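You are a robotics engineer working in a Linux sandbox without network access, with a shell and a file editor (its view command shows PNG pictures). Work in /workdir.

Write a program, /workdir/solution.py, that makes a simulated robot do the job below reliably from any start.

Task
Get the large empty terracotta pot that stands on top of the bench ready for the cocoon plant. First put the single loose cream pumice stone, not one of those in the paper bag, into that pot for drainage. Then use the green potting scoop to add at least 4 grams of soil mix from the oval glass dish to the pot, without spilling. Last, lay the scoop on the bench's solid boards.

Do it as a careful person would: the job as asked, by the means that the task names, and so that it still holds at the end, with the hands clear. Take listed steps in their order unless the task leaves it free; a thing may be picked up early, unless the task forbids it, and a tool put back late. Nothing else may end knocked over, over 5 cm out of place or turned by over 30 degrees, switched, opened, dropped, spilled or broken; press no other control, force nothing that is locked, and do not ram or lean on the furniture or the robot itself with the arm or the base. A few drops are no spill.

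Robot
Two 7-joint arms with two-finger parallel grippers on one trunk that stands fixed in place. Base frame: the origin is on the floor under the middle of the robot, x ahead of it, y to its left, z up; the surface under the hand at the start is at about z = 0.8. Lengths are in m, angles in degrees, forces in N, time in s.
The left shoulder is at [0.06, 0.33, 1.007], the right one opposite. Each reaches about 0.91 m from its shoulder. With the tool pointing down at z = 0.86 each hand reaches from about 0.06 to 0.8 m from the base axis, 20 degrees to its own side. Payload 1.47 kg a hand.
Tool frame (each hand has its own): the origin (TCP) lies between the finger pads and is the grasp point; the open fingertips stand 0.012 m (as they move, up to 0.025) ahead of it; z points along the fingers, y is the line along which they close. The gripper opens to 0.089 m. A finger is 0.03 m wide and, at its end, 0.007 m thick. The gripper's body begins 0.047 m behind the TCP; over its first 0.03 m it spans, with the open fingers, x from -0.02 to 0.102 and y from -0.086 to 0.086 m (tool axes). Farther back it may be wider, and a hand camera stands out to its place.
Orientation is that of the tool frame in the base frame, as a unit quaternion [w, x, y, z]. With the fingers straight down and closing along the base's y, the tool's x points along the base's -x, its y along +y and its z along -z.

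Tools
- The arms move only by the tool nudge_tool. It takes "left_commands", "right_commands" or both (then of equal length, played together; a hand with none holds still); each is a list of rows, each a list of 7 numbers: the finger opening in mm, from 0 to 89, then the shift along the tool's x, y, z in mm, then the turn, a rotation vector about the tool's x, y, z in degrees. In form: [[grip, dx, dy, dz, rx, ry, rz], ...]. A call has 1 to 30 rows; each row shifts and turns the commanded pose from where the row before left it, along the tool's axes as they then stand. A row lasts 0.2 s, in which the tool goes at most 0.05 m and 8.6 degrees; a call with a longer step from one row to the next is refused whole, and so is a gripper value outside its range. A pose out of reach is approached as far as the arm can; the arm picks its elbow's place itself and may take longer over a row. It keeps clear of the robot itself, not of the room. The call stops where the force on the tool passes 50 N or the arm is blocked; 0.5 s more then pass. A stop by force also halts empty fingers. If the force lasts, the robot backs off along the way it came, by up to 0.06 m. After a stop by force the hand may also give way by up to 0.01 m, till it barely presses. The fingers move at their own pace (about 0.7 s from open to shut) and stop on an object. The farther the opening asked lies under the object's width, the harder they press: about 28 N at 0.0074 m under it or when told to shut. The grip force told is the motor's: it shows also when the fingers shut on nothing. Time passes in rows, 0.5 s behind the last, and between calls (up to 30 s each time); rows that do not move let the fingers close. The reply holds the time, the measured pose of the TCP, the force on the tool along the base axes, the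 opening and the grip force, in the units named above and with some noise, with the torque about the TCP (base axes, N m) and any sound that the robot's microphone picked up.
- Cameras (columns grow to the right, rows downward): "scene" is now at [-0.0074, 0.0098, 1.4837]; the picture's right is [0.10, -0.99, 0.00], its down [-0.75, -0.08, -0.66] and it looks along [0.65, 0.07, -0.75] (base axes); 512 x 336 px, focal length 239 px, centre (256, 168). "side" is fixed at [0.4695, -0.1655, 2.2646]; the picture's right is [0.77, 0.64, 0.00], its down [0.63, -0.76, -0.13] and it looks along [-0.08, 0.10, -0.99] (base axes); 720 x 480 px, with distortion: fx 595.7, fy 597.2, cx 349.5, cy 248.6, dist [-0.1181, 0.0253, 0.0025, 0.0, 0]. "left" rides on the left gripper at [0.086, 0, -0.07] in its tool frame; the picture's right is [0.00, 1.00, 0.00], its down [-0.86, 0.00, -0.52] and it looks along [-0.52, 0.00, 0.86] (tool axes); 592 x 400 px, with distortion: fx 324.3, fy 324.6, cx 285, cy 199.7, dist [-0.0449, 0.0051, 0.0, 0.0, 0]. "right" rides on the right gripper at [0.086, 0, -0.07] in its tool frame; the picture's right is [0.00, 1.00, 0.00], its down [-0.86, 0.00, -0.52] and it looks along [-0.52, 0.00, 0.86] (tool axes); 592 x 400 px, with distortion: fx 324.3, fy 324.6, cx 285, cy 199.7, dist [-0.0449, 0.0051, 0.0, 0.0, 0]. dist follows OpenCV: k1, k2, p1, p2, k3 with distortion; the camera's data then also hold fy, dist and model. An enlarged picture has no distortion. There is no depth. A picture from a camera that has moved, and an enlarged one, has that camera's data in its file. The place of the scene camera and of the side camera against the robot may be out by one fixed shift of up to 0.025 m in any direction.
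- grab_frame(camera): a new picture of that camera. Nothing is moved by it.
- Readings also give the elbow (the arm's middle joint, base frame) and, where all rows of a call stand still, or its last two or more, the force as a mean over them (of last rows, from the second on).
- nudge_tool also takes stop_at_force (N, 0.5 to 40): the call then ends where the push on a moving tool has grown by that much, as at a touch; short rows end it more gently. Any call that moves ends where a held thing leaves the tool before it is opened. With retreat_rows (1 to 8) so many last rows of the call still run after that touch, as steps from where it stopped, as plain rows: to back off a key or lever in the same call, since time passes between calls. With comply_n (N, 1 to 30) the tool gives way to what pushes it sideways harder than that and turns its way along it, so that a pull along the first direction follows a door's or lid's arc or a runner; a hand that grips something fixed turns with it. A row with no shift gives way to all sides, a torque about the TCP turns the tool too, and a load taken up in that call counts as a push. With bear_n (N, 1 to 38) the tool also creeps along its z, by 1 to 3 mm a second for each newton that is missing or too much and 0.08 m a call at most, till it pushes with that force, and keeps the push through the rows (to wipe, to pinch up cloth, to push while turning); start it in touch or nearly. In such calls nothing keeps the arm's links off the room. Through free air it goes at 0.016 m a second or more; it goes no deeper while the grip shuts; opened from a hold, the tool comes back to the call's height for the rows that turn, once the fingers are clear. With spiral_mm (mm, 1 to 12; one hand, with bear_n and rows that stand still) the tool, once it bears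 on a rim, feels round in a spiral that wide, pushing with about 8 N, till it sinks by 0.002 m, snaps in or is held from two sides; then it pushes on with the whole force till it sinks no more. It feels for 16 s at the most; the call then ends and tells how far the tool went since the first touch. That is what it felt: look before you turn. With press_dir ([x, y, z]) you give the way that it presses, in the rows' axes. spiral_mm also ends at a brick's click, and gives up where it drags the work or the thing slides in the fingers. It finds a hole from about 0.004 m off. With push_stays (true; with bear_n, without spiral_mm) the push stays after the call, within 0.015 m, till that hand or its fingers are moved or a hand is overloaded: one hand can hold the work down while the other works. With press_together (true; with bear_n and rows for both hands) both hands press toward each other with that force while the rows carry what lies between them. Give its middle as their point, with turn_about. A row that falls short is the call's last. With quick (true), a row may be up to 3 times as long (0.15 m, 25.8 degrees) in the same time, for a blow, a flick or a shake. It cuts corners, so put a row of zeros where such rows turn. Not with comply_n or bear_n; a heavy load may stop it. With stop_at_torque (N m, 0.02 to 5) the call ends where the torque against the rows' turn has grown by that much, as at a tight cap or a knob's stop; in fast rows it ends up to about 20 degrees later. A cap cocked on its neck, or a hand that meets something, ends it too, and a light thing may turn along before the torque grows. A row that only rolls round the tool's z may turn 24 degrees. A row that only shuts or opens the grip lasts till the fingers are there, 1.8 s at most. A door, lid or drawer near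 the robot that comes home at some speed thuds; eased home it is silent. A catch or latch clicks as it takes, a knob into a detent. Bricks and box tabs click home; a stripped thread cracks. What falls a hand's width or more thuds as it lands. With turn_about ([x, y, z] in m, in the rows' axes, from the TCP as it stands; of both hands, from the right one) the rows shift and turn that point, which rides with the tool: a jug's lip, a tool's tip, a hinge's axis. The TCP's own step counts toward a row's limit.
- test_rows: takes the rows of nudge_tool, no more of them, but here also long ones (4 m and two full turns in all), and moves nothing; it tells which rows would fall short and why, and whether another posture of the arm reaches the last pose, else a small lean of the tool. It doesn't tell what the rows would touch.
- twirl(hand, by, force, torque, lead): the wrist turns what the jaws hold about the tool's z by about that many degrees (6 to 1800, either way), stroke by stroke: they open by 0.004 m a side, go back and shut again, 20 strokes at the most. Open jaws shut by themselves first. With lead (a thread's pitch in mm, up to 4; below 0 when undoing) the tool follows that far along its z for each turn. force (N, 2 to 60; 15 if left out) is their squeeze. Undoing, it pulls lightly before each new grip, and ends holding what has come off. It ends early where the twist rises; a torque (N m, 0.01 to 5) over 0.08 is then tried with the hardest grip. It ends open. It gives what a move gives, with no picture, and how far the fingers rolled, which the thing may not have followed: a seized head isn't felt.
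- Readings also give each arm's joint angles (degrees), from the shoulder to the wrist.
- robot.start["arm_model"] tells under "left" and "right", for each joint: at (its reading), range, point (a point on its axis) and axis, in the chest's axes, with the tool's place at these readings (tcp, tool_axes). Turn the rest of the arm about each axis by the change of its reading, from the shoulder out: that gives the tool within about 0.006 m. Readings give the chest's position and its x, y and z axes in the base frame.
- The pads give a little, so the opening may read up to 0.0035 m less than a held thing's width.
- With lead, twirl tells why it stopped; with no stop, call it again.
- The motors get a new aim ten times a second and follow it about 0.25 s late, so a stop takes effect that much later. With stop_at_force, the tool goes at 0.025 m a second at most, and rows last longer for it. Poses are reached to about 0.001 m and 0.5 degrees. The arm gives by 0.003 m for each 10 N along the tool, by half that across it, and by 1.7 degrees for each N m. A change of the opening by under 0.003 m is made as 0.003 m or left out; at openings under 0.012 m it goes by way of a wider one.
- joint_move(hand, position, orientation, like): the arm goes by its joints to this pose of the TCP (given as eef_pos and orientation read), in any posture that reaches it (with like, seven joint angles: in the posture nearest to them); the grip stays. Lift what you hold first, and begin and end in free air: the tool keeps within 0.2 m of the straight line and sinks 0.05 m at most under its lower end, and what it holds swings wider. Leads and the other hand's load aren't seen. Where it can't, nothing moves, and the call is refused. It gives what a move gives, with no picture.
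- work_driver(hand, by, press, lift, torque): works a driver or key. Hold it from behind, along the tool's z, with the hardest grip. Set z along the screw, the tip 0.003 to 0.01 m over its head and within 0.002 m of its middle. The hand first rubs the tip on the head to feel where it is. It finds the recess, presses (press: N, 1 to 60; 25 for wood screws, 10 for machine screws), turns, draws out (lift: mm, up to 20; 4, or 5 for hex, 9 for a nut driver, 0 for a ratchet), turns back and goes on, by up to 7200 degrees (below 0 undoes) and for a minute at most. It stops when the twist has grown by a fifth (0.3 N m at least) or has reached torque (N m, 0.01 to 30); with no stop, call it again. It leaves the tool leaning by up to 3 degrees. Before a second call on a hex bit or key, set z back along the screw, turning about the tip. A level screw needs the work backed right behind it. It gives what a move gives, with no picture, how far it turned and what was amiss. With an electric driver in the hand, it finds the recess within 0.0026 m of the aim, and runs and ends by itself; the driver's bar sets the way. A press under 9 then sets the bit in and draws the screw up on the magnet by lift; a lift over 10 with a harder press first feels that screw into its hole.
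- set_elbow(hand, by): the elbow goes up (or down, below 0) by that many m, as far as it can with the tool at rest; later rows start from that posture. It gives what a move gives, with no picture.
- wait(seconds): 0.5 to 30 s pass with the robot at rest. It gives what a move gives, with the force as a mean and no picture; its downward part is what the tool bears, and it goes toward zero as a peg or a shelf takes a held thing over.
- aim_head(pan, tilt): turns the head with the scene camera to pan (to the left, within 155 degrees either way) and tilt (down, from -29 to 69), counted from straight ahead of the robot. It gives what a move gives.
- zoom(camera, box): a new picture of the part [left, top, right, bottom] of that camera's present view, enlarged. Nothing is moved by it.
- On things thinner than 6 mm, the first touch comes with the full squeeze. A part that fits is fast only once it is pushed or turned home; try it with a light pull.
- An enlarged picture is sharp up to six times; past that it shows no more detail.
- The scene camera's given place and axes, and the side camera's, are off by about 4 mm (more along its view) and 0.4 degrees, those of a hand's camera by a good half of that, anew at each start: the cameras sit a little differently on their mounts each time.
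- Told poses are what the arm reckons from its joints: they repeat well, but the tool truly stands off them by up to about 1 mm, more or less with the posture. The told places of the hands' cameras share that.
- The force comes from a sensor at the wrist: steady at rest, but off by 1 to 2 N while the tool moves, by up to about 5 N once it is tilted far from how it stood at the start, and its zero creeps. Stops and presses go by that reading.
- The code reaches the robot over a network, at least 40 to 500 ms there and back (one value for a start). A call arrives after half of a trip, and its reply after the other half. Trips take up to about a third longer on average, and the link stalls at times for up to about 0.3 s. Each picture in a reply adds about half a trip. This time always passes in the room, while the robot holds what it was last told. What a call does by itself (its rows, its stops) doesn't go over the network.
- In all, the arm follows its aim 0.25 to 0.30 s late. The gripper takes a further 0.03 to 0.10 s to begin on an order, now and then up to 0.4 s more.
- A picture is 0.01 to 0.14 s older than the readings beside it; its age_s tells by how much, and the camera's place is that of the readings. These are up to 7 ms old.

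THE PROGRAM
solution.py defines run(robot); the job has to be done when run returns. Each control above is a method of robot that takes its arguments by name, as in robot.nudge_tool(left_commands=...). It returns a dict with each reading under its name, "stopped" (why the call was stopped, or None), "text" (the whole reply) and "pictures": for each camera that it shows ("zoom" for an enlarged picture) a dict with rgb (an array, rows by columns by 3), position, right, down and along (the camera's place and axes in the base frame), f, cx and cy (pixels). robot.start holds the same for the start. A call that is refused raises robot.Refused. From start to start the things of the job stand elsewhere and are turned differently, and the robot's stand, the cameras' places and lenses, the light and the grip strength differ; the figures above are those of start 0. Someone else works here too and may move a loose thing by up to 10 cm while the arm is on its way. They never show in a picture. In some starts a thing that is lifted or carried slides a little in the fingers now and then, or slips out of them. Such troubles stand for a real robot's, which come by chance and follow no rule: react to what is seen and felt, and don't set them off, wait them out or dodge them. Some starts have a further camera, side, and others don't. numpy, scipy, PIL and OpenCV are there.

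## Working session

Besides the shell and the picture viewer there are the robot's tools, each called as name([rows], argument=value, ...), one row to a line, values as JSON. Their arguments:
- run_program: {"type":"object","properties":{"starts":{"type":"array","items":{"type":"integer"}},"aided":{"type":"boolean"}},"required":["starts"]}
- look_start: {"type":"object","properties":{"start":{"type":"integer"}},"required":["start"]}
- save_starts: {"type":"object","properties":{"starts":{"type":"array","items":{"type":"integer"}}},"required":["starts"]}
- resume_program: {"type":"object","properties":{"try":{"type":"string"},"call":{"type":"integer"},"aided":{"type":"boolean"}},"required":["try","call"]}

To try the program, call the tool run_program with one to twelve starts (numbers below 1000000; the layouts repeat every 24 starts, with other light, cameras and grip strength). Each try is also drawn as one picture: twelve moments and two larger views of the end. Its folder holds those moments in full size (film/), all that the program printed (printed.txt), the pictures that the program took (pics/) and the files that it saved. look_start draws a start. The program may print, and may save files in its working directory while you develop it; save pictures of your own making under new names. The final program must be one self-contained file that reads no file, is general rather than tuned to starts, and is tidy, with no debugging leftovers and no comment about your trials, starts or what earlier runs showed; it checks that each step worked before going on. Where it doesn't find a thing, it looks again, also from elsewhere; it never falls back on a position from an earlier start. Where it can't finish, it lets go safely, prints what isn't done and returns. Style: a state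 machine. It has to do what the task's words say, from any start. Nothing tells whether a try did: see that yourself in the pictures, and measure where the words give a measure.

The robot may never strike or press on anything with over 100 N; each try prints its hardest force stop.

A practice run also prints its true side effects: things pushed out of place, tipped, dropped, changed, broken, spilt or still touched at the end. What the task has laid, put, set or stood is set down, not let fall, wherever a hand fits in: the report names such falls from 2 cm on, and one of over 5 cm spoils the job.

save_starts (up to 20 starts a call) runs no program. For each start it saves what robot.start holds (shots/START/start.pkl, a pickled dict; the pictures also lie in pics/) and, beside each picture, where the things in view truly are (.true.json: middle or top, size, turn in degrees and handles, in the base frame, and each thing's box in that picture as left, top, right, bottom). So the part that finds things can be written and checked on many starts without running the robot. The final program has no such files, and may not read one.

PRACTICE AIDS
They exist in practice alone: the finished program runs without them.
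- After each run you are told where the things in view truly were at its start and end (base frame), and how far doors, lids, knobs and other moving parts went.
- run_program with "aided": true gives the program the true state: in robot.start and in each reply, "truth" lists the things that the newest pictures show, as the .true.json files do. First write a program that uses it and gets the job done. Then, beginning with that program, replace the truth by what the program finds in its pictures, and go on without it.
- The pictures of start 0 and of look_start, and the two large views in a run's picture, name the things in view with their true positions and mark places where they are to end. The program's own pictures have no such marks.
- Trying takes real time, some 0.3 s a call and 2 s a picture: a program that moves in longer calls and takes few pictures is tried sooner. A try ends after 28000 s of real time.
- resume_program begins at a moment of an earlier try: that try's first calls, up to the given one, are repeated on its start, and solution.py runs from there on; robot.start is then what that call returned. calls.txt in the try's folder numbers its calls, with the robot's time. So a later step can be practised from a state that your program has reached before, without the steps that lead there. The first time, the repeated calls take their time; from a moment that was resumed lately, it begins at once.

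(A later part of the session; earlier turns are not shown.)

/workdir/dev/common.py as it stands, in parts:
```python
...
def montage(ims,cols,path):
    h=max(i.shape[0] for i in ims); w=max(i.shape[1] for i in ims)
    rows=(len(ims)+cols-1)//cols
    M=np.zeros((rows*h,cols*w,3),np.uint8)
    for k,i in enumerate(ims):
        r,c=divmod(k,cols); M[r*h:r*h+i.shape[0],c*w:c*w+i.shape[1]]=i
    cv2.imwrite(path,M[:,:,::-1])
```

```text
truly, parts that move: sprung prong of the tweezer spoon turns from 0 (shut) to 15 (open) degrees: -0 at the start, -0 to -0 on the way, -0 at the end; tool drawer slides from 0 (shut) to 320 (open) mm: 0 at the start, 0 to 0 on the way, 0 at the end; cloth drawer slides from 0 (shut) to 320 (open) mm: 0 at the start, 0 to 0 on the way, 0 at the end; kitchen scale tare button slides from 0 (shut) to 2 (open) mm: -0 at the start, -0 to -0 on the way, -0 at the end; label drawer slides from 0 (shut) to 320 (open) mm: 0 at the start, 0 to 0 on the way, 0 at the end
0.5] []
load2 [('pumice', [0.307, -0.147, 0.815], -98.0, 120), ('large ', [0.339, -0.145, 0.849], 70.0, 0), ('green ', [0.328, -0.21, 0.93], 80.0, 0), ('oval g', [0.319, 0.122, 0.826], 97.0, 0)]
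t=86.1 right at [ 0.3358 -0.1655  0.9917] err [0.4 0.8 0.4] 0.2 F [0.2, -0.1, -0.7] w 0.0104 28.0 None [60.9, 19.7, -8.3, 105.7, -28.9, 120.3, -27.4] []
t=88.9 right at [ 0.3254 -0.2222  0.9955] err [-0.2 -0.3 -0.2] 0.3 F [-0.1, 0.5, -0.6] w 0.0104 27.4 None [53.9, -42.5, -24.9, 144.7, -17.0, 75.8, -40.9] []
empty [('pumice', [0.307, -0.147, 0.815], -98.0, 120), ('large ', [0.339, -0.145, 0.849], 70.0, 0), ('green ', [0.328, -0.21, 0.971], 80.0, 0), ('oval g', [0.319, 0.122, 0.826], 97.0, 0)]
plan [  67.  -52.  -39.  136.  -27.   92. -141.] 0.0 [ 0.009 -0.532  1.219]
t=92.4 jm [0.3318, -0.2897, 1.0276] [65.3, -51.1, -38.8, 136.2, -26.2, 92.0, -141.4] [0.0049, -0.5271, 1.223] None
lay [('pumice', [0.307, -0.147, 0.815], -98.0, 120), ('large ', [0.339, -0.145, 0.849], 70.0, 0), ('green ', [0.317, -0.29, 1.004], -179.0, 5), ('oval g', [0.319, 0.122, 0.826], 97.0, 0)]
t=94.6 right at [ 0.3326 -0.2896  0.8431] err [0.4 0.  0.4] 0.1 F [0.2, 0.1, -0.1] w 0.0104 28.1 None [65.9, -42.8, -60.5, 158.2, -41.8, 59.9, -140.2] []
t=96.9 right at [ 0.3324 -0.2891  0.8274] err [0.2 0.5 9.7] 0.2 F [-0.3, 0.2, 0.5] w 0.0104 28.3 stopped in row 7 (right hand): the force on the tool changed by as much as was asked; the commanded pose now lies on the row's line, as far along as the tool got [67.3, -40.2, -63.5, 159.1, -43.1, 56.0, -140.1] []
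grip right 26 0.0259 0.0 [0.2, 0.0, 0.0] [0.3324, -0.2891, 0.8274]
t=100.1 right at [ 0.3319 -0.2892  1.028 ] err [-0.5 -0.1  0.6] 0.2 F [-0.4, -0.1, 0.2] w 0.0259 0.0 None [64.5, -50.9, -38.3, 136.5, -26.0, 91.5, -142.2] []
plan [ -7. -30. -17. 112.  -7.  92. -22.] 0.0 [-0.044 -0.334  1.286]
t=103.5 jm [0.3503, -0.4999, 1.1607] [-6.8, -29.8, -16.9, 112.3, -6.4, 91.8, -22.3] [-0.0429, -0.3333, 1.2859] None
plan [ 43.   1.  17. 122.  -4.  37.   8.] 0.0 [0.091 0.28  1.299]
t=106.5 jm [0.3359, -0.1383, 0.9699] [40.3, 1.3, 19.7, 122.0, -3.5, 36.8, 7.3] [0.0909, 0.2799, 1.2991] None
pot2 [('pumice', [0.307, -0.147, 0.815], -98.0, 120), ('large ', [0.339, -0.145, 0.849], 70.0, 0), ('green ', [0.318, -0.29, 0.804], -179.0, 5), ('oval g', [0.319, 0.122, 0.826], 97.0, 0)]
endz [('pumice', [0.307, -0.147, 0.815], -98.0, 120), ('large ', [0.339, -0.145, 0.849], 70.0, 0), ('green ', [0.318, -0.29, 0.804], -179.0, 5), ('oval g', [0.319, 0.122, 0.826], 97.0, 0)]

start 106: the program ran to its end; ended at 106 s after 62 calls; force stops 0; side effects: none; picture: runs/014_start106/film.png
truly, at the start (base frame, m): pumice stone middle [0.52, 0.449, 0.811], turned -158.0 degrees; large terracotta pot middle [0.423, -0.209, 0.849], turned 23.0 degrees; green potting scoop middle [0.332, -0.459, 0.804], turned -97.0 degrees; oval glass dish middle [0.39, 0.05, 0.826], turned -90.0 degrees; potting bench top [0.46, 0.0, 0.8], turned -90.0 degrees; shrivelled leaf middle [0.543, -0.232, 0.803], turned -55.0 degrees; cocoon plant leaf middle [0.528, -0.078, 0.805], turned 40.0 degrees; cocoon plant leaf middle [0.583, -0.009, 0.805], turned -70.0 degrees; cream glazed pot middle [0.575, -0.385, 0.858], turned -90.0 degrees; cocoon plant leaf middle [0.572, -0.153, 0.805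], turned -140.0 degrees; sprung prong of the tweezer spoon middle [0.565, 0.211, 0.805], turned to -0.0 degrees (shut 0.0, open 15.0)
truly, at the end (base frame, m): pumice stone middle [0.44, -0.18, 0.818], turned -171.0 degrees; large terracotta pot middle [0.423, -0.209, 0.849], turned 23.0 degrees; green potting scoop middle [0.334, -0.443, 0.804], turned -97.0 degrees; oval glass dish middle [0.39, 0.05, 0.826], turned -90.0 degrees; potting bench top [0.46, 0.0, 0.8], turned -90.0 degrees; shrivelled leaf middle [0.543, -0.232, 0.803], turned -55.0 degrees; cocoon plant leaf middle [0.572, -0.153, 0.805], turned -140.0 degrees; cocoon plant leaf middle [0.528, -0.078, 0.805], turned 40.0 degrees; cream glazed pot middle [0.575, -0.385, 0.858], turned -90.0 degrees; cocoon plant leaf middle [0.583, -0.009, 0.805], turned -70.0 degrees; tool drawer middle [0.416, 0.0, 0.705], slid to 0.0 (shut 0.0, open 0.32); pebble cup middle [0.575, -0.545, 0.838], turned -90.0 degrees; cloth drawer middle [0.417, -0.533, 0.705], slid to 0.0 (shut 0.0, open 0.32)
truly, parts that move: sprung prong of the tweezer spoon turns from 0 (shut) to 15 (open) degrees: -0 at the start, -0 to -0 on the way, -0 at the end; kitchen scale tare button slides from 0 (shut) to 2 (open) mm: -0 at the start, -0 to -0 on the way, -0 at the end; label drawer slides from 0 (shut) to 320 (open) mm: 0 at the start, 0 to 0 on the way, 0 at the end; tool drawer slides from 0 (shut) to 320 (open) mm: 0 at the start, 0 to 0 on the way, 0 at the end; cloth drawer slides from 0 (shut) to 320 (open) mm: 0 at the start, 0 to 0 on the way, 0 at the end
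4 None [4.5, -23.0, 2.5, 141.5, 1.1, 61.0, -73.9] []
load2 [('pumice', [0.44, -0.18, 0.818], -171.0, 105), ('large ', [0.423, -0.209, 0.849], 23.0, 0), ('green ', [0.408, -0.28, 0.929], 80.0, 3), ('oval g', [0.39, 0.05, 0.826], -90.0, 0)]
t=84.2 right at [ 0.4196 -0.2294  0.9917] err [0.5 0.3 1. ] 0.2 F [0.5, 0.1, -0.2] w 0.0096 27.8 None [19.2, 22.8, 26.6, 103.5, -45.0, 121.0, -29.1] []
t=87.0 right at [ 0.4092 -0.2852  0.9964] err [-0.1 -0.1  0.4] 0.3 F [-0.1, -0.2, 0.3] w 0.0096 27.8 None [2.6, -24.4, 4.0, 135.8, 2.0, 68.0, -74.8] []
empty [('pumice', [0.44, -0.18, 0.818], -171.0, 105), ('large ', [0.423, -0.209, 0.849], 23.0, 0), ('green ', [0.41, -0.283, 0.969], 80.0, 5), ('oval g', [0.39, 0.05, 0.826], -90.0, 0)]
plan [-22. -37.   3. 140.  -4.  76.  77.] 0.0 [-0.064 -0.276  1.273]
t=91.5 jm [0.3343, -0.446, 1.0281] [-22.7, -37.1, 2.9, 139.8, -3.6, 76.2, 77.0] [-0.0629, -0.2749, 1.272] None
lay [('pumice', [0.44, -0.18, 0.818], -171.0, 105), ('large ', [0.423, -0.209, 0.849], 23.0, 0), ('green ', [0.335, -0.444, 1.001], -96.0, 1), ('oval g', [0.39, 0.05, 0.826], -90.0, 0)]
t=93.7 right at [ 0.3335 -0.445   0.8436] err [-0.4  0.6  0.5] 0.2 F [-0.1, 0.0, 0.0] w 0.0093 27.4 None [-24.1, -23.0, 4.3, 162.2, -5.2, 39.9, 80.4] []
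t=95.5 right at [ 0.3334 -0.4451  0.8354] err [-0.5  0.5 17.3] 0.2 F [0.4, -0.1, -0.2] w 0.0093 27.7 stopped in row 5 (right hand): the force on the tool changed by as much as was asked; the commanded pose now lies on the row's line, as far along as the tool got [-24.3, -21.5, 4.4, 162.7, -5.5, 38.0, 80.7] []
grip right 26 0.026 0.0 [0.5, -0.1, 0.1] [0.3332, -0.4451, 0.8354]
t=98.7 right at [ 0.3328 -0.4442  1.0356] err [-0.4  0.9  0.2] 0.4 F [-0.1, -0.4, -0.6] w 0.026 0.1 None [-23.5, -37.3, 3.6, 138.7, -3.1, 77.6, 77.0] []
plan [-23. -28.  -6. 113.  -0.  91. -29.] 0.0 [-0.027 -0.298  1.29 ]
t=101.9 jm [0.3501, -0.5005, 1.1601] [-22.3, -28.2, -6.9, 112.4, -0.8, 91.3, -28.6] [-0.0279, -0.301, 1.29] None
plan [48. 20.  9. 98. -5. 42.  5.] 0.0 [0.153 0.214 1.265]
t=104.9 jm [0.4197, -0.202, 0.9688] [47.7, 19.8, 9.5, 98.1, -5.1, 42.5, 4.4] [0.153, 0.2152, 1.2651] None
pot2 [('pumice', [0.44, -0.18, 0.818], -171.0, 105), ('large ', [0.423, -0.209, 0.849], 23.0, 0), ('green ', [0.334, -0.443, 0.804], -97.0, 5), ('oval g', [0.39, 0.05, 0.826], -90.0, 0)]
endz [('pumice', [0.44, -0.18, 0.818], -171.0, 105), ('large ', [0.423, -0.209, 0.849], 23.0, 0), ('green ', [0.334, -0.443, 0.804], -97.0, 5), ('oval g', [0.39, 0.05, 0.826], -90.0, 0)]

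start 107: the program ran to its end; ended at 105 s after 62 calls; force stops 0; side effects: none; picture: runs/014_start107/film.png
truly, at the start (base frame, m): pumice stone middle [0.512, 0.251, 0.811], turned -129.0 degrees; large terracotta pot middle [0.364, -0.155, 0.849], turned 37.0 degrees; green potting scoop middle [0.297, -0.418, 0.804], turned 106.0 degrees; oval glass dish middle [0.352, 0.081, 0.826], turned -180.0 degrees; potting bench top [0.46, 0.0, 0.8], turned -90.0 degrees; cocoon plant leaf middle [0.528, -0.078, 0.805], turned 40.0 degrees; cocoon plant leaf middle [0.583, -0.009, 0.805], turned -70.0 degrees; tool drawer middle [0.416, 0.0, 0.705], slid to 0.0 (shut 0.0, open 0.32); shrivelled leaf middle [0.543, -0.232, 0.803], turned -55.0 degrees
truly, at the end (base frame, m): pumice stone middle [0.385, -0.128, 0.815], turned 149.0 degrees; large terracotta pot middle [0.364, -0.155, 0.849], turned 37.0 degrees; green potting scoop middle [0.298, -0.418, 0.804], turned 106.0 degrees; oval glass dish middle [0.352, 0.081, 0.826], turned -180.0 degrees; potting bench top [0.46, 0.0, 0.8], turned -90.0 degrees; cocoon plant leaf middle [0.528, -0.078, 0.805], turned 40.0 degrees; shrivelled leaf middle [0.543, -0.232, 0.803], turned -55.0 degrees; cocoon plant leaf middle [0.572, -0.153, 0.805], turned -140.0 degrees; tool drawer middle [0.416, 0.0, 0.705], slid to 0.0 (shut 0.0, open 0.32); cocoon plant leaf middle [0.583, -0.009, 0.805], turned -70.0 degrees; cream glazed pot middle [0.575, -0.385, 0.858], turned -90.0 degrees; pebble cup middle [0.575, -0.545, 0.838], turned -90.0 degrees; sprung prong of the tweezer spoon middle [0.565, 0.211, 0.805], turned to -0.0 degrees (shut 0.0, open 15.0)
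truly, parts that move: tool drawer slides from 0 (shut) to 320 (open) mm: 0 at the start, 0 to 0 on the way, 0 at the end; sprung prong of the tweezer spoon turns from 0 (shut) to 15 (open) degrees: -0 at the start, -0 to -0 on the way, -0 at the end; kitchen scale tare button slides from 0 (shut) to 2 (open) mm: -0 at the start, -0 to -0 on the way, -0 at the end; label drawer slides from 0 (shut) to 320 (open) mm: 0 at the start, 0 to 0 on the way, 0 at the end; cloth drawer slides from 0 (shut) to 320 (open) mm: 0 at the start, 0 to 0 on the way, 0 at the end
oad2 [('pumice', [0.385, -0.128, 0.815], 149.0, 120), ('large ', [0.364, -0.155, 0.849], 37.0, 0), ('green ', [0.352, -0.221, 0.93], 80.0, 0), ('oval g', [0.352, 0.081, 0.826], -180.0, 0)]
t=86.2 right at [ 0.3616 -0.175   0.9908] err [ 0.4  0.5 -0.5] 0.4 F [1.0, 3.5, -1.6] w 0.0104 20.5 None [13.6, 27.9, 44.6, 101.9, -40.0, 129.7, -15.3] []
t=89.0 right at [ 0.3509 -0.2314  0.9974] err [-0.4  0.4  0.8] 0.3 F [-0.1, 0.4, -0.1] w 0.0104 21.1 None [-1.0, -35.2, 16.1, 142.2, 9.7, 72.0, -70.5] []
empty [('pumice', [0.385, -0.128, 0.815], 149.0, 120), ('large ', [0.364, -0.155, 0.849], 37.0, 0), ('green ', [0.352, -0.221, 0.971], 80.0, 0), ('oval g', [0.352, 0.081, 0.826], -180.0, 0)]
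plan [  -1.  -43.  -18.  141.   -8.   83. -119.] 0.0 [-0.106 -0.342  1.254]
t=91.5 jm [0.3015, -0.4319, 1.0289] [-0.5, -43.8, -18.4, 141.0, -8.5, 83.5, -118.4] [-0.1069, -0.3449, 1.253] None
lay [('pumice', [0.385, -0.128, 0.815], 149.0, 120), ('large ', [0.364, -0.155, 0.849], 37.0, 0), ('green ', [0.297, -0.418, 1.004], 106.0, 5), ('oval g', [0.352, 0.081, 0.826], -180.0, 0)]
t=93.8 right at [ 0.3014 -0.43    0.8434] err [-0.3  1.3 -0.2] 0.2 F [0.5, -0.2, -0.6] w 0.0104 21.1 None [-0.3, -31.3, -27.8, 164.8, -13.6, 47.3, -120.4] []
t=96.1 right at [ 0.3023 -0.4311  0.8286] err [ 0.6  0.2 10. ] 0.1 F [-0.2, 0.1, 0.0] w 0.0104 21.3 stopped in row 8 (right hand): the force on the tool changed by as much as was asked; the commanded pose now lies on the row's line, as far along as the tool got [0.2, -28.2, -28.9, 165.7, -13.7, 43.3, -121.0] []
grip right 26 0.026 0.1 [0.1, 0.1, -0.2] [0.3023, -0.4311, 0.8286]
t=99.1 right at [ 0.3022 -0.4304  1.0282] err [-0.1  0.7 -0.4] 0.3 F [0.5, 0.3, -0.3] w 0.026 0.0 None [1.3, -44.3, -19.5, 141.1, -9.0, 83.5, -117.4] []
plan [-11. -29. -14. 113.  -5.  91. -24.] 0.0 [-0.04  -0.324  1.288]
t=102.1 jm [0.3504, -0.5001, 1.1602] [-11.7, -29.1, -13.9, 112.4, -4.7, 91.5, -24.4] [-0.039, -0.322, 1.2879] None
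plan [ 41.   6.  18. 117.  -5.  38.   6.] 0.0 [0.108 0.267 1.294]
t=104.3 jm [0.3598, -0.1507, 0.969] [35.3, 6.1, 23.8, 116.8, -6.5, 38.0, 8.1] [0.112, 0.2669, 1.2928] None
pot2 [('pumice', [0.385, -0.128, 0.815], 149.0, 120), ('large ', [0.364, -0.155, 0.849], 37.0, 0), ('green ', [0.298, -0.418, 0.804], 106.0, 5), ('oval g', [0.352, 0.081, 0.826], -180.0, 0)]
endz [('pumice', [0.385, -0.128, 0.815], 149.0, 120), ('large ', [0.364, -0.155, 0.849], 37.0, 0), ('green ', [0.298, -0.418, 0.804], 106.0, 5), ('oval g', [0.352, 0.081, 0.826], -180.0, 0)]
```

```bash
cd /workdir; ls; ls dev; cat dev/lib0.py; cat dev/common.py dev/mm.py
```

```text
dev
pics
runs
shots
solution.py
start0
a.png
b.png
common.py
lib0.py
m0.png
m1.png
m2.png
m3.png
mm.py
t1.py
t2.py
weigh.py
import numpy as np, cv2, pickle
from scipy.spatial.transform import Rotation as Rot

def qmat(q): return Rot.from_quat([q[1],q[2],q[3],q[0]]).as_matrix()
def mquat(R):
    q=Rot.from_matrix(R).as_quat(); return [float(q[3]),float(q[0]),float(q[1]),float(q[2])]
def rz(a): return Rot.from_euler('z',a,degrees=True).as_matrix()
def ry(a): return Rot.from_euler('y',a,degrees=True).as_matrix()
def rx(a): return Rot.from_euler('x',a,degrees=True).as_matrix()
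DOWN=np.diag([-1.,1.,-1.])
class B:
    def __init__(s,robot):
        s.r=robot; s.last=robot.start; s.grip={h:s.last[h+'_width']*1000 for h in('left','right')}; s.log=[]
        for h in s.grip: s.grip[h]=min(89,s.grip[h])
    def pose(s,h): return np.array(s.last[h+'_eef_pos']),qmat(s.last[h+'_orientation'])
    def rows(s,h,wps,step=0.04,ang=7.5,grip=None):
        p,R=s.pose(h); out=[]
        g=s.grip[h] if grip is None else grip
        for p1,R1 in wps:
            p1=np.array(p1,float); p0,R0=p,R
            rv=Rot.from_matrix(R0.T@R1).as_rotvec()
            n=max(1,int(np.ceil(max(np.linalg.norm(p1-p0)/step,np.degrees(np.linalg.norm(rv))/ang))))
            for i in range(1,n+1):
                pn=p0+(p1-p0)*i/n; Rn=R0@Rot.from_rotvec(rv*i/n).as_matrix()
                out.append([float(g)]+list(map(float,R.T@(pn-p)*1000))+list(map(float,np.degrees(Rot.from_matrix(R.T@Rn).as_rotvec()))))
                p,R=pn,Rn
        return out
    def go(s,h,wps,step=0.04,ang=7.5,grip=None,**kw):
        rows=s.rows(h,wps,step,ang,grip)
        if grip is not None: s.grip[h]=grip
        for i in range(0,len(rows),30):
            s.last=s.r.nudge_tool(**{h+'_commands':rows[i:i+30]},**kw)
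            if s.last['stopped']: break
        p,R=s.pose(h)
        print('t=%.1f'%s.last['time_s'],h,'at',p,'err',np.round((p-wps[-1][0])*1000,1),round(np.degrees(Rot.from_matrix(R.T@wps[-1][1]).magnitude()),1),'F',s.last[h+'_force'],'w',s.last[h+'_width'],s.last[h+'_grasp_force'],s.last['stopped'],s.last[h+'_joint angles'],list(s.last.get('pictures',{})))
        return s.last
    def setgrip(s,h,g):
        s.grip[h]=g
        s.last=s.r.nudge_tool(**{h+'_commands':[[g,0,0,0,0,0,0]]})
        print('grip',h,g,s.last[h+'_width'],s.last[h+'_grasp_force'],s.last[h+'_force'],s.last[h+'_eef_pos'])
    def snap(s,cam,name,box=None):
        r=s.r.grab_frame(camera=cam) if box is None else s.r.zoom(camera=cam,box=box)
        p=r['pictures'][cam if box is None else 'zoom']
        cv2.imwrite(name+'.png',p['rgb'][:,:,::-1]); pickle.dump({'pic':p,'state':{k:v for k,v in s.last.items() if k!='pictures'},'truth':r.get('truth')},open(name+'.pkl','wb'))
        return p
def truth(r):
    t=r['truth']; t=t['things'] if isinstance(t,dict) else t
    return {x['name']:x for x in t}
def camlook(target,R,d):
    al=R@np.array([-0.5152,0,0.8571]); c=np.array(target)-al*d
    return c-R@np.array([0.086,0,-0.07]),R

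class Arm:
    def __init__(s,start,hand):
        m=start['arm_model'][hand]; s.hand=hand
        s.q0=np.radians(m['at']); s.lim=np.radians(m['range']); c=np.array(start['chest position']); A=np.array(start['chest axes']).T
        s.pt=np.array(m['point'])@A.T+c; s.ax=np.array(m['axis'])@A.T; s.ax/=np.linalg.norm(s.ax,axis=1)[:,None]
        s.tcp=A@np.array(m['tcp'])+c; s.R=Rot.from_matrix(A@np.array(m['tool_axes']).T).as_matrix()
        s.K=[np.array([[0,-a[2],a[1]],[a[2],0,-a[0]],[-a[1],a[0],0]]) for a in s.ax]; s.K2=[k@k for k in s.K]
    def fk(s,q):
        R=np.eye(3); t=np.zeros(3); P=np.zeros((7,3)); A=np.zeros((7,3))
        for i in range(7):
            P[i]=R@s.pt[i]+t; A[i]=R@s.ax[i]; d=q[i]-s.q0[i]
            R=R@(np.eye(3)+np.sin(d)*s.K[i]+(1-np.cos(d))*s.K2[i]); t=P[i]-R@s.pt[i]
        return R@s.tcp+t,R@s.R,P,A
    def ik(s,p,R,q,iters=80):
        q=np.array(q,float); mid=s.lim.mean(1); half=(s.lim[:,1]-s.lim[:,0])/2
        for it in range(iters):
            p0,R0,P,A=s.fk(q)
            e=np.r_[p-p0,0.3*Rot.from_matrix(R@R0.T).as_rotvec()]
            J=np.vstack([np.cross(A,p0-P).T,0.3*A.T])
            Ji=J.T@np.linalg.inv(J@J.T+1e-4*np.eye(6))
            u=(q-mid)/half
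            g=-2.0*u**7-0.05*u
            g[:3]+=2.0*np.cross(A[:3],P[3]-P[:3])[:,2]
            dq=Ji@e+((np.eye(7)-Ji@J)@g*0.3 if it<iters-10 else 0)
            dq*=min(1,0.25/max(1e-9,np.abs(dq).max()))
            q=np.clip(q+dq,s.lim[:,0]+0.03,s.lim[:,1]-0.03)
        p0,R0,P,A=s.fk(q)
        err=np.linalg.norm(p-p0)+0.3*Rot.from_matrix(R@R0.T).magnitude()
        return q,err,P
    def best(s,p,R,q):
        out=[]
        for j7 in(-140,0,140):
            for base in (q,np.radians([20,0,0,90,0,90,0])):
                q1=np.array(base,float); q1[6]=np.radians(j7)
                q2,err,P=s.ik(np.array(p),R,q1)
                marg=np.minimum(q2-s.lim[:,0],s.lim[:,1]-q2).min()
                out.append((err*100+3*max(0,0.5-marg)-P[3,2]*3+0.05*np.abs(q2-q).sum(),q2,err,P))
        return min(out,key=lambda x:x[0])[1:]
def hand(phi,lean):
    # camera side toward phi, fingers pointing toward phi by lean
    return rz(phi+180)@DOWN@ry(lean)
def jmove(b,h,p,R):
    a=Arm(b.r.start if 'arm_model' in b.r.start else b.model,h)
    q,err,P=a.best(p,R,np.radians(b.last[h+'_joint angles']))
    print('plan',np.round(np.degrees(q)),round(err,4),P[3].round(3))
    b.last=b.r.joint_move(hand=h,position=[float(x) for x in p],orientation=mquat(R),like=[float(x) for x in np.degrees(q)])
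    print('t=%.1f'%b.last['time_s'],'jm',b.last[h+'_eef_pos'],b.last[h+'_joint angles'],b.last[h+'_elbow'],b.last['stopped'])
def project(pic,P):
    P=np.asarray(P,float)-np.array(pic['position'])
    z=P@np.array(pic['along']); x=P@np.array(pic['right'])/z; y=P@np.array(pic['down'])/z
    d=pic.get('dist')
    if d is not None:
        r2=x*x+y*y; k=1+d[0]*r2+d[1]*r2*r2+d[4]*r2**3
        x,y=x*k+2*d[2]*x*y+d[3]*(r2+2*x*x),y*k+d[2]*(r2+2*y*y)+2*d[3]*x*y
    return np.stack([pic['f']*x+pic['cx'],pic.get('fy',pic['f'])*y+pic['cy']],-1)
def rect(pic,o,u,v,us,vs):
    P=np.array(o)+us[None,:,None]*np.array(u)+vs[:,None,None]*np.array(v)
    uv=project(pic,P).astype(np.float32)
    return cv2.remap(pic['rgb'],uv[...,0]-0.5,uv[...,1]-0.5,cv2.INTER_LINEAR)
def sframe(phi,pitch): return rz(phi)@ry(-pitch)
def unit(a): return np.array([np.cos(np.radians(a)),np.sin(np.radians(a)),0])
def pick_scoop(b,T,lean=15,sg=-0.02):
    sc=np.array(T['green potting scoop']['centre']); yaw=T['green potting scoop']['yaw']; d=unit(yaw)
    R=hand(yaw,lean)
    tipc=np.array([sc[0],sc[1],0.8+0.001+0.015*np.sin(np.radians(abs(lean)))])+d*sg
    p=tipc-R[:,2]*0.0245
    jmove(b,'right',p+[0,0,0.2],R)
    b.go('right',[(p+[0,0,0.03],R)],grip=30)
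    b.snap('right','pre')
    b.go('right',[(p-[0,0,0.004],R)],step=0.004,stop_at_force=4)
    p1,_=b.pose('right'); 
    b.go('right',[(p1+[0,0,0.002],R)])
    b.setgrip('right',0)
    p,R=b.pose('right')
    tip=np.array([sc[0],sc[1],0.8195])+d*0.095; RS=sframe(yaw,5)
    b.hold=(RS.T@(p-tip),RS.T@R)
    print('hold',b.hold)
    b.go('right',[(p+[0,0,0.03],R)],step=0.01)
    b.go('right',[(p+[0,0,0.18],R)])
    b.snap('right','held')
def spose(b,tip,phi,pitch,roll=0):
    RS=sframe(phi,pitch)@rx(roll); return np.array(tip)+RS@b.hold[0],RS@b.hold[1]
def do_stone(b,T,probe=False):
    st=np.array(T['pumice stone']['centre']); pot=np.array(T['large terracotta pot']['centre']); yaw=T['pumice stone']['yaw']
    phi=(yaw+90)%180-90
    R=hand(phi,0)
    jmove(b,'left',st+[0,0,0.2],R)
    b.go('left',[(np.array([st[0],st[1],0.87]),R)],grip=55)
    b.snap('left','st0')
    b.go('left',[(np.array([st[0],st[1],0.8+0.008+0.0235]),R)],step=0.01)
    b.setgrip('left',0); b.snap('left','st1')
    b.go('left',[(np.array([st[0],st[1],0.96]),R)])
    b.snap('left','st2')
    R=hand(-60,0)
    b.go('left',[(np.array([pot[0],pot[1],0.96]),R)])
    b.snap('left','st3')
    b.go('left',[(np.array([pot[0],pot[1],0.885]),R)])
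    b.go('left',[(np.array([pot[0],pot[1],0.84]),R)],step=0.003,stop_at_force=2)
    b.snap('left','st4'); b.snap('scene','st4s',[290,130,420,250])
    p,R=b.pose('left'); b.go('left',[(p+[0,0,0.004],R)])
    b.setgrip('left',b.last['left_width']*1000+7)
    b.snap('left','st5')
    b.go('left',[(np.array([pot[0],pot[1],1.0]),R)])
    b.snap('left','st6')
import pickle, json, glob, numpy as np, cv2
def load(s):
    st=pickle.load(open(f'/workdir/shots/{s}/start.pkl','rb'))
    tr={}
    for f in glob.glob(f'/workdir/shots/{s}/pics/*.true.json'):
        for t in json.load(open(f))['things']:
            tr.setdefault(t['name'],t)
    return st,tr
def montage(ims,cols,path):
    h=max(i.shape[0] for i in ims); w=max(i.shape[1] for i in ims)
    rows=(len(ims)+cols-1)//cols
    M=np.zeros((rows*h,cols*w,3),np.uint8)
    for k,i in enumerate(ims):
        r,c=divmod(k,cols); M[r*h:r*h+i.shape[0],c*w:c*w+i.shape[1]]=i
    cv2.imwrite(path,M[:,:,::-1])
import sys
from common import *
import glob
d=glob.glob('/workdir/runs/%s_*'%sys.argv[1])[0]+'/'
cols=int(sys.argv[2])
fs=[]
for n in sys.argv[3:]: fs+=sorted(glob.glob(d+n+'.png'))
ims=[]
for f in fs:
    i=cv2.imread(f)[:,:,::-1].copy(); cv2.putText(i,f.split('/')[-1][:-4],(5,18),0,0.6,(255,255,0),2); ims.append(i)
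if cols>3: ims=[cv2.resize(i,None,fx=0.66,fy=0.66,interpolation=cv2.INTER_AREA) for i in ims]
montage(ims,cols,'/workdir/dev/a.png')
```

```bash
cd /workdir; tail -n +$(($(wc -l < dev/lib0.py)+1)) solution.py; ls runs; ls runs/014_start100
```

```text
def TT(b,cam):
    return truth(b.r.grab_frame(camera=cam))
def show(T,tag):
    print(tag,[(n[:6],T[n]['centre'],T[n]['yaw'],T[n]['tilt']) for n in ['pumice stone','large terracotta pot','green potting scoop','oval glass dish'] if n in T])
def snapT(b,cam,name,box=None):
    b.snap(cam,name,box); T=truth(pickle.load(open(name+'.pkl','rb'))); show(T,name); return T
def run(robot):
    b=B(robot); T=truth(robot.start); show(T,'start')
    jmove(b,'left',[0.5,0.40,1.16],hand(0,5))
    jmove(b,'right',[0.5,-0.36,1.16],hand(0,5))
    b.last=robot.aim_head(pan=0,tilt=55)
    T.update(snapT(b,'scene','scene')); 
    p=robot.start['pictures']['scene']
    T.update(snapT(b,'scene','scenez',[40,90,260,235]))
    T.update(snapT(b,'left','lsurvey')); T.update(snapT(b,'right','rsurvey'))
    for k in range(3):
        st=np.array(T['pumice stone']['centre']); yaw=T['pumice stone']['yaw']
        if k==0:
            R=hand(-30,0); jmove(b,'left',st+[0.01,-0.01,0.13],R)
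        else:
            phi=(yaw+30+90)%180-90-30; R=hand(phi,0); b.go('left',[(st+[0,0,0.07],R)],grip=55)
        T.update(snapT(b,'left','stone%d'%k))
        if k>0 and np.linalg.norm(st-T['pumice stone']['centre'])<0.003: break
    b.go('left',[(np.array([st[0],st[1],0.8+0.008+0.0235]),R)],step=0.01)
    b.setgrip('left',0)
    b.go('left',[(np.array([st[0],st[1],0.96]),R)])
    T.update(snapT(b,'left','stoneheld'))
    pot=np.array(T['large terracotta pot']['centre'])
    R=hand(-55,0)
    b.go('left',[(np.array([pot[0],pot[1],0.96]),R)])
    T.update(snapT(b,'left','pot0')); pot=np.array(T['large terracotta pot']['centre'])
    if b.last['left_width']>0.015:
        b.go('left',[(np.array([pot[0],pot[1],0.96]),R),(np.array([pot[0],pot[1],0.885]),R)])
        b.go('left',[(np.array([pot[0],pot[1],0.864]),R)],step=0.004,stop_at_force=2)
        b.setgrip('left',b.last['left_width']*1000+6)
        b.go('left',[(np.array([pot[0],pot[1],0.96]),R)])
    R=hand(-55,20); p,_=camlook(pot+[0,0,-0.04],R,0.26); b.go('left',[(p,R)],grip=89)
    T.update(snapT(b,'left','pot1'))
    dish=np.array(T['oval glass dish']['centre'])
    R=hand(-30,15)
    for k in range(2):
        p,_=camlook(dish+unit(60)*(0.07*k-0.035),R,0.34); b.go('left',[(p,R)])
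        T.update(snapT(b,'left','dish%d'%k))
    jmove(b,'left',[0.4,0.45,1.12],hand(0,0))
    for k in range(3):
        sc=np.array(T['green potting scoop']['centre']); yaw=T['green potting scoop']['yaw']; R=hand(yaw,5)
        jmove(b,'right',sc+unit(yaw)*0.03+[0,0,0.2],R)
        T.update(snapT(b,'right','scoop%d'%k))
        if np.linalg.norm(sc-T['green potting scoop']['centre'])<0.003: break
    pick_scoop(b,T,5,-0.012)
    T.update(snapT(b,'right','held0'))
    if b.last['right_width']<0.005: return
    phi=80; d=unit(phi); o=np.array([dish[0],dish[1],0.8])-d*0.06
    S=lambda u,z,pi: spose(b,o+d*u+[0,0,z],phi,pi)
    jmove(b,'right',*S(0,0.17,-20))
    T.update(snapT(b,'right','held1'))
    if b.last['right_width']<0.005: return
    b.go('right',[S(0,0.055,-35)])
    b.go('right',[S(0.03,0.028,-35),S(0.055,0.027,-28),S(0.065,0.05,-10),S(0.07,0.09,0)],step=0.006,ang=3)
    T.update(snapT(b,'right','load0'))
    if b.last['right_width']<0.005: return
    S2=lambda pi,ro: spose(b,o+d*0.07+[0,0,0.1],phi,pi,ro)
    b.go('right',[S2(0,18),S2(0,-18),S2(0,18),S2(0,-18),S2(0,0)],ang=6)
    T.update(snapT(b,'right','load1')); pot=np.array(T['large terracotta pot']['centre'])
    if b.last['right_width']<0.005: return
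    o2=np.array([pot[0],pot[1],0.898])
    Q=lambda u,z,pi: spose(b,o2+d*u+[0,0,z],phi,pi)
    b.go('right',[S(0.07,0.14,0),Q(0.03,0.04,0)],step=0.018,ang=2)
    T.update(snapT(b,'right','load2'))
    if b.last['right_width']<0.005: return
    b.go('right',[Q(0.02,0.015,-15),Q(0.01,-0.005,-35),Q(0,-0.015,-55),Q(-0.005,-0.015,-72)],step=0.005,ang=3)
    b.go('right',[Q(0.0,0.03,-60),Q(0.03,0.08,0)])
    T.update(snapT(b,'right','empty'))
    if b.last['right_width']<0.005: return
    tip=sc+unit(yaw)*0.095; tip[2]=0.8195
    jmove(b,'right',*spose(b,tip+[0,0,0.2],yaw,5))
    T.update(snapT(b,'right','lay'))
    b.go('right',[spose(b,tip+[0,0,0.015],yaw,5)])
    b.go('right',[spose(b,tip-[0,0,0.01],yaw,5)],step=0.003,stop_at_force=2)
    b.setgrip('right',26)
    p,R=b.pose('right'); b.go('right',[(p+[0,0,0.2],R)])
    jmove(b,'right',[0.35,-0.5,1.16],hand(0,5))
    R=hand(-55,20); p,_=camlook(pot+[0,0,-0.04],R,0.26); jmove(b,'left',p,R)
    snapT(b,'left','pot2'); snapT(b,'scene','endz',[200,130,400,262])
003_start0
004_start3
005_start0
006_start0
007_start0
008_start0
009_start0
010_start0
011_start0
014_start100
014_start101
014_start102
014_start103
014_start104
014_start105
014_start106
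014_start107
014_start96
014_start97
014_start98
014_start99
calls.txt
dish0.pkl
dish0.png
dish1.pkl
dish1.png
empty.pkl
empty.png
endz.pkl
endz.png
film
film.png
held.pkl
held.png
held0.pkl
held0.png
held1.pkl
held1.png
lay.pkl
lay.png
load0.pkl
load0.png
load1.pkl
load1.png
load2.pkl
load2.png
lsurvey.pkl
lsurvey.png
pics
pot0.pkl
pot0.png
pot1.pkl
pot1.png
pot2.pkl
pot2.png
pre.pkl
pre.png
printed.txt
rsurvey.pkl
rsurvey.png
scene.pkl
scene.png
scenez.pkl
scenez.png
scoop0.pkl
scoop0.png
solution.py
stone0.pkl
stone0.png
stone1.pkl
stone1.png
stoneheld.pkl
stoneheld.png
```

```bash
cd /workdir/dev; python -c "
from common import *
ims=[]
for s in (100,101,102,105):
    for n in ('load0','load1','load2','endz'):
        i=cv2.imread(f'/workdir/runs/014_start{s}/{n}.png')[:,:,::-1].copy()
        i=cv2.resize(i,(474,320),interpolation=cv2.INTER_AREA)
        cv2.putText(i,f'{s} {n}',(5,18),0,0.6,(255,255,0),2); ims.append(i)
montage(ims,4,'a.png')"
```

```text
(no output)
```

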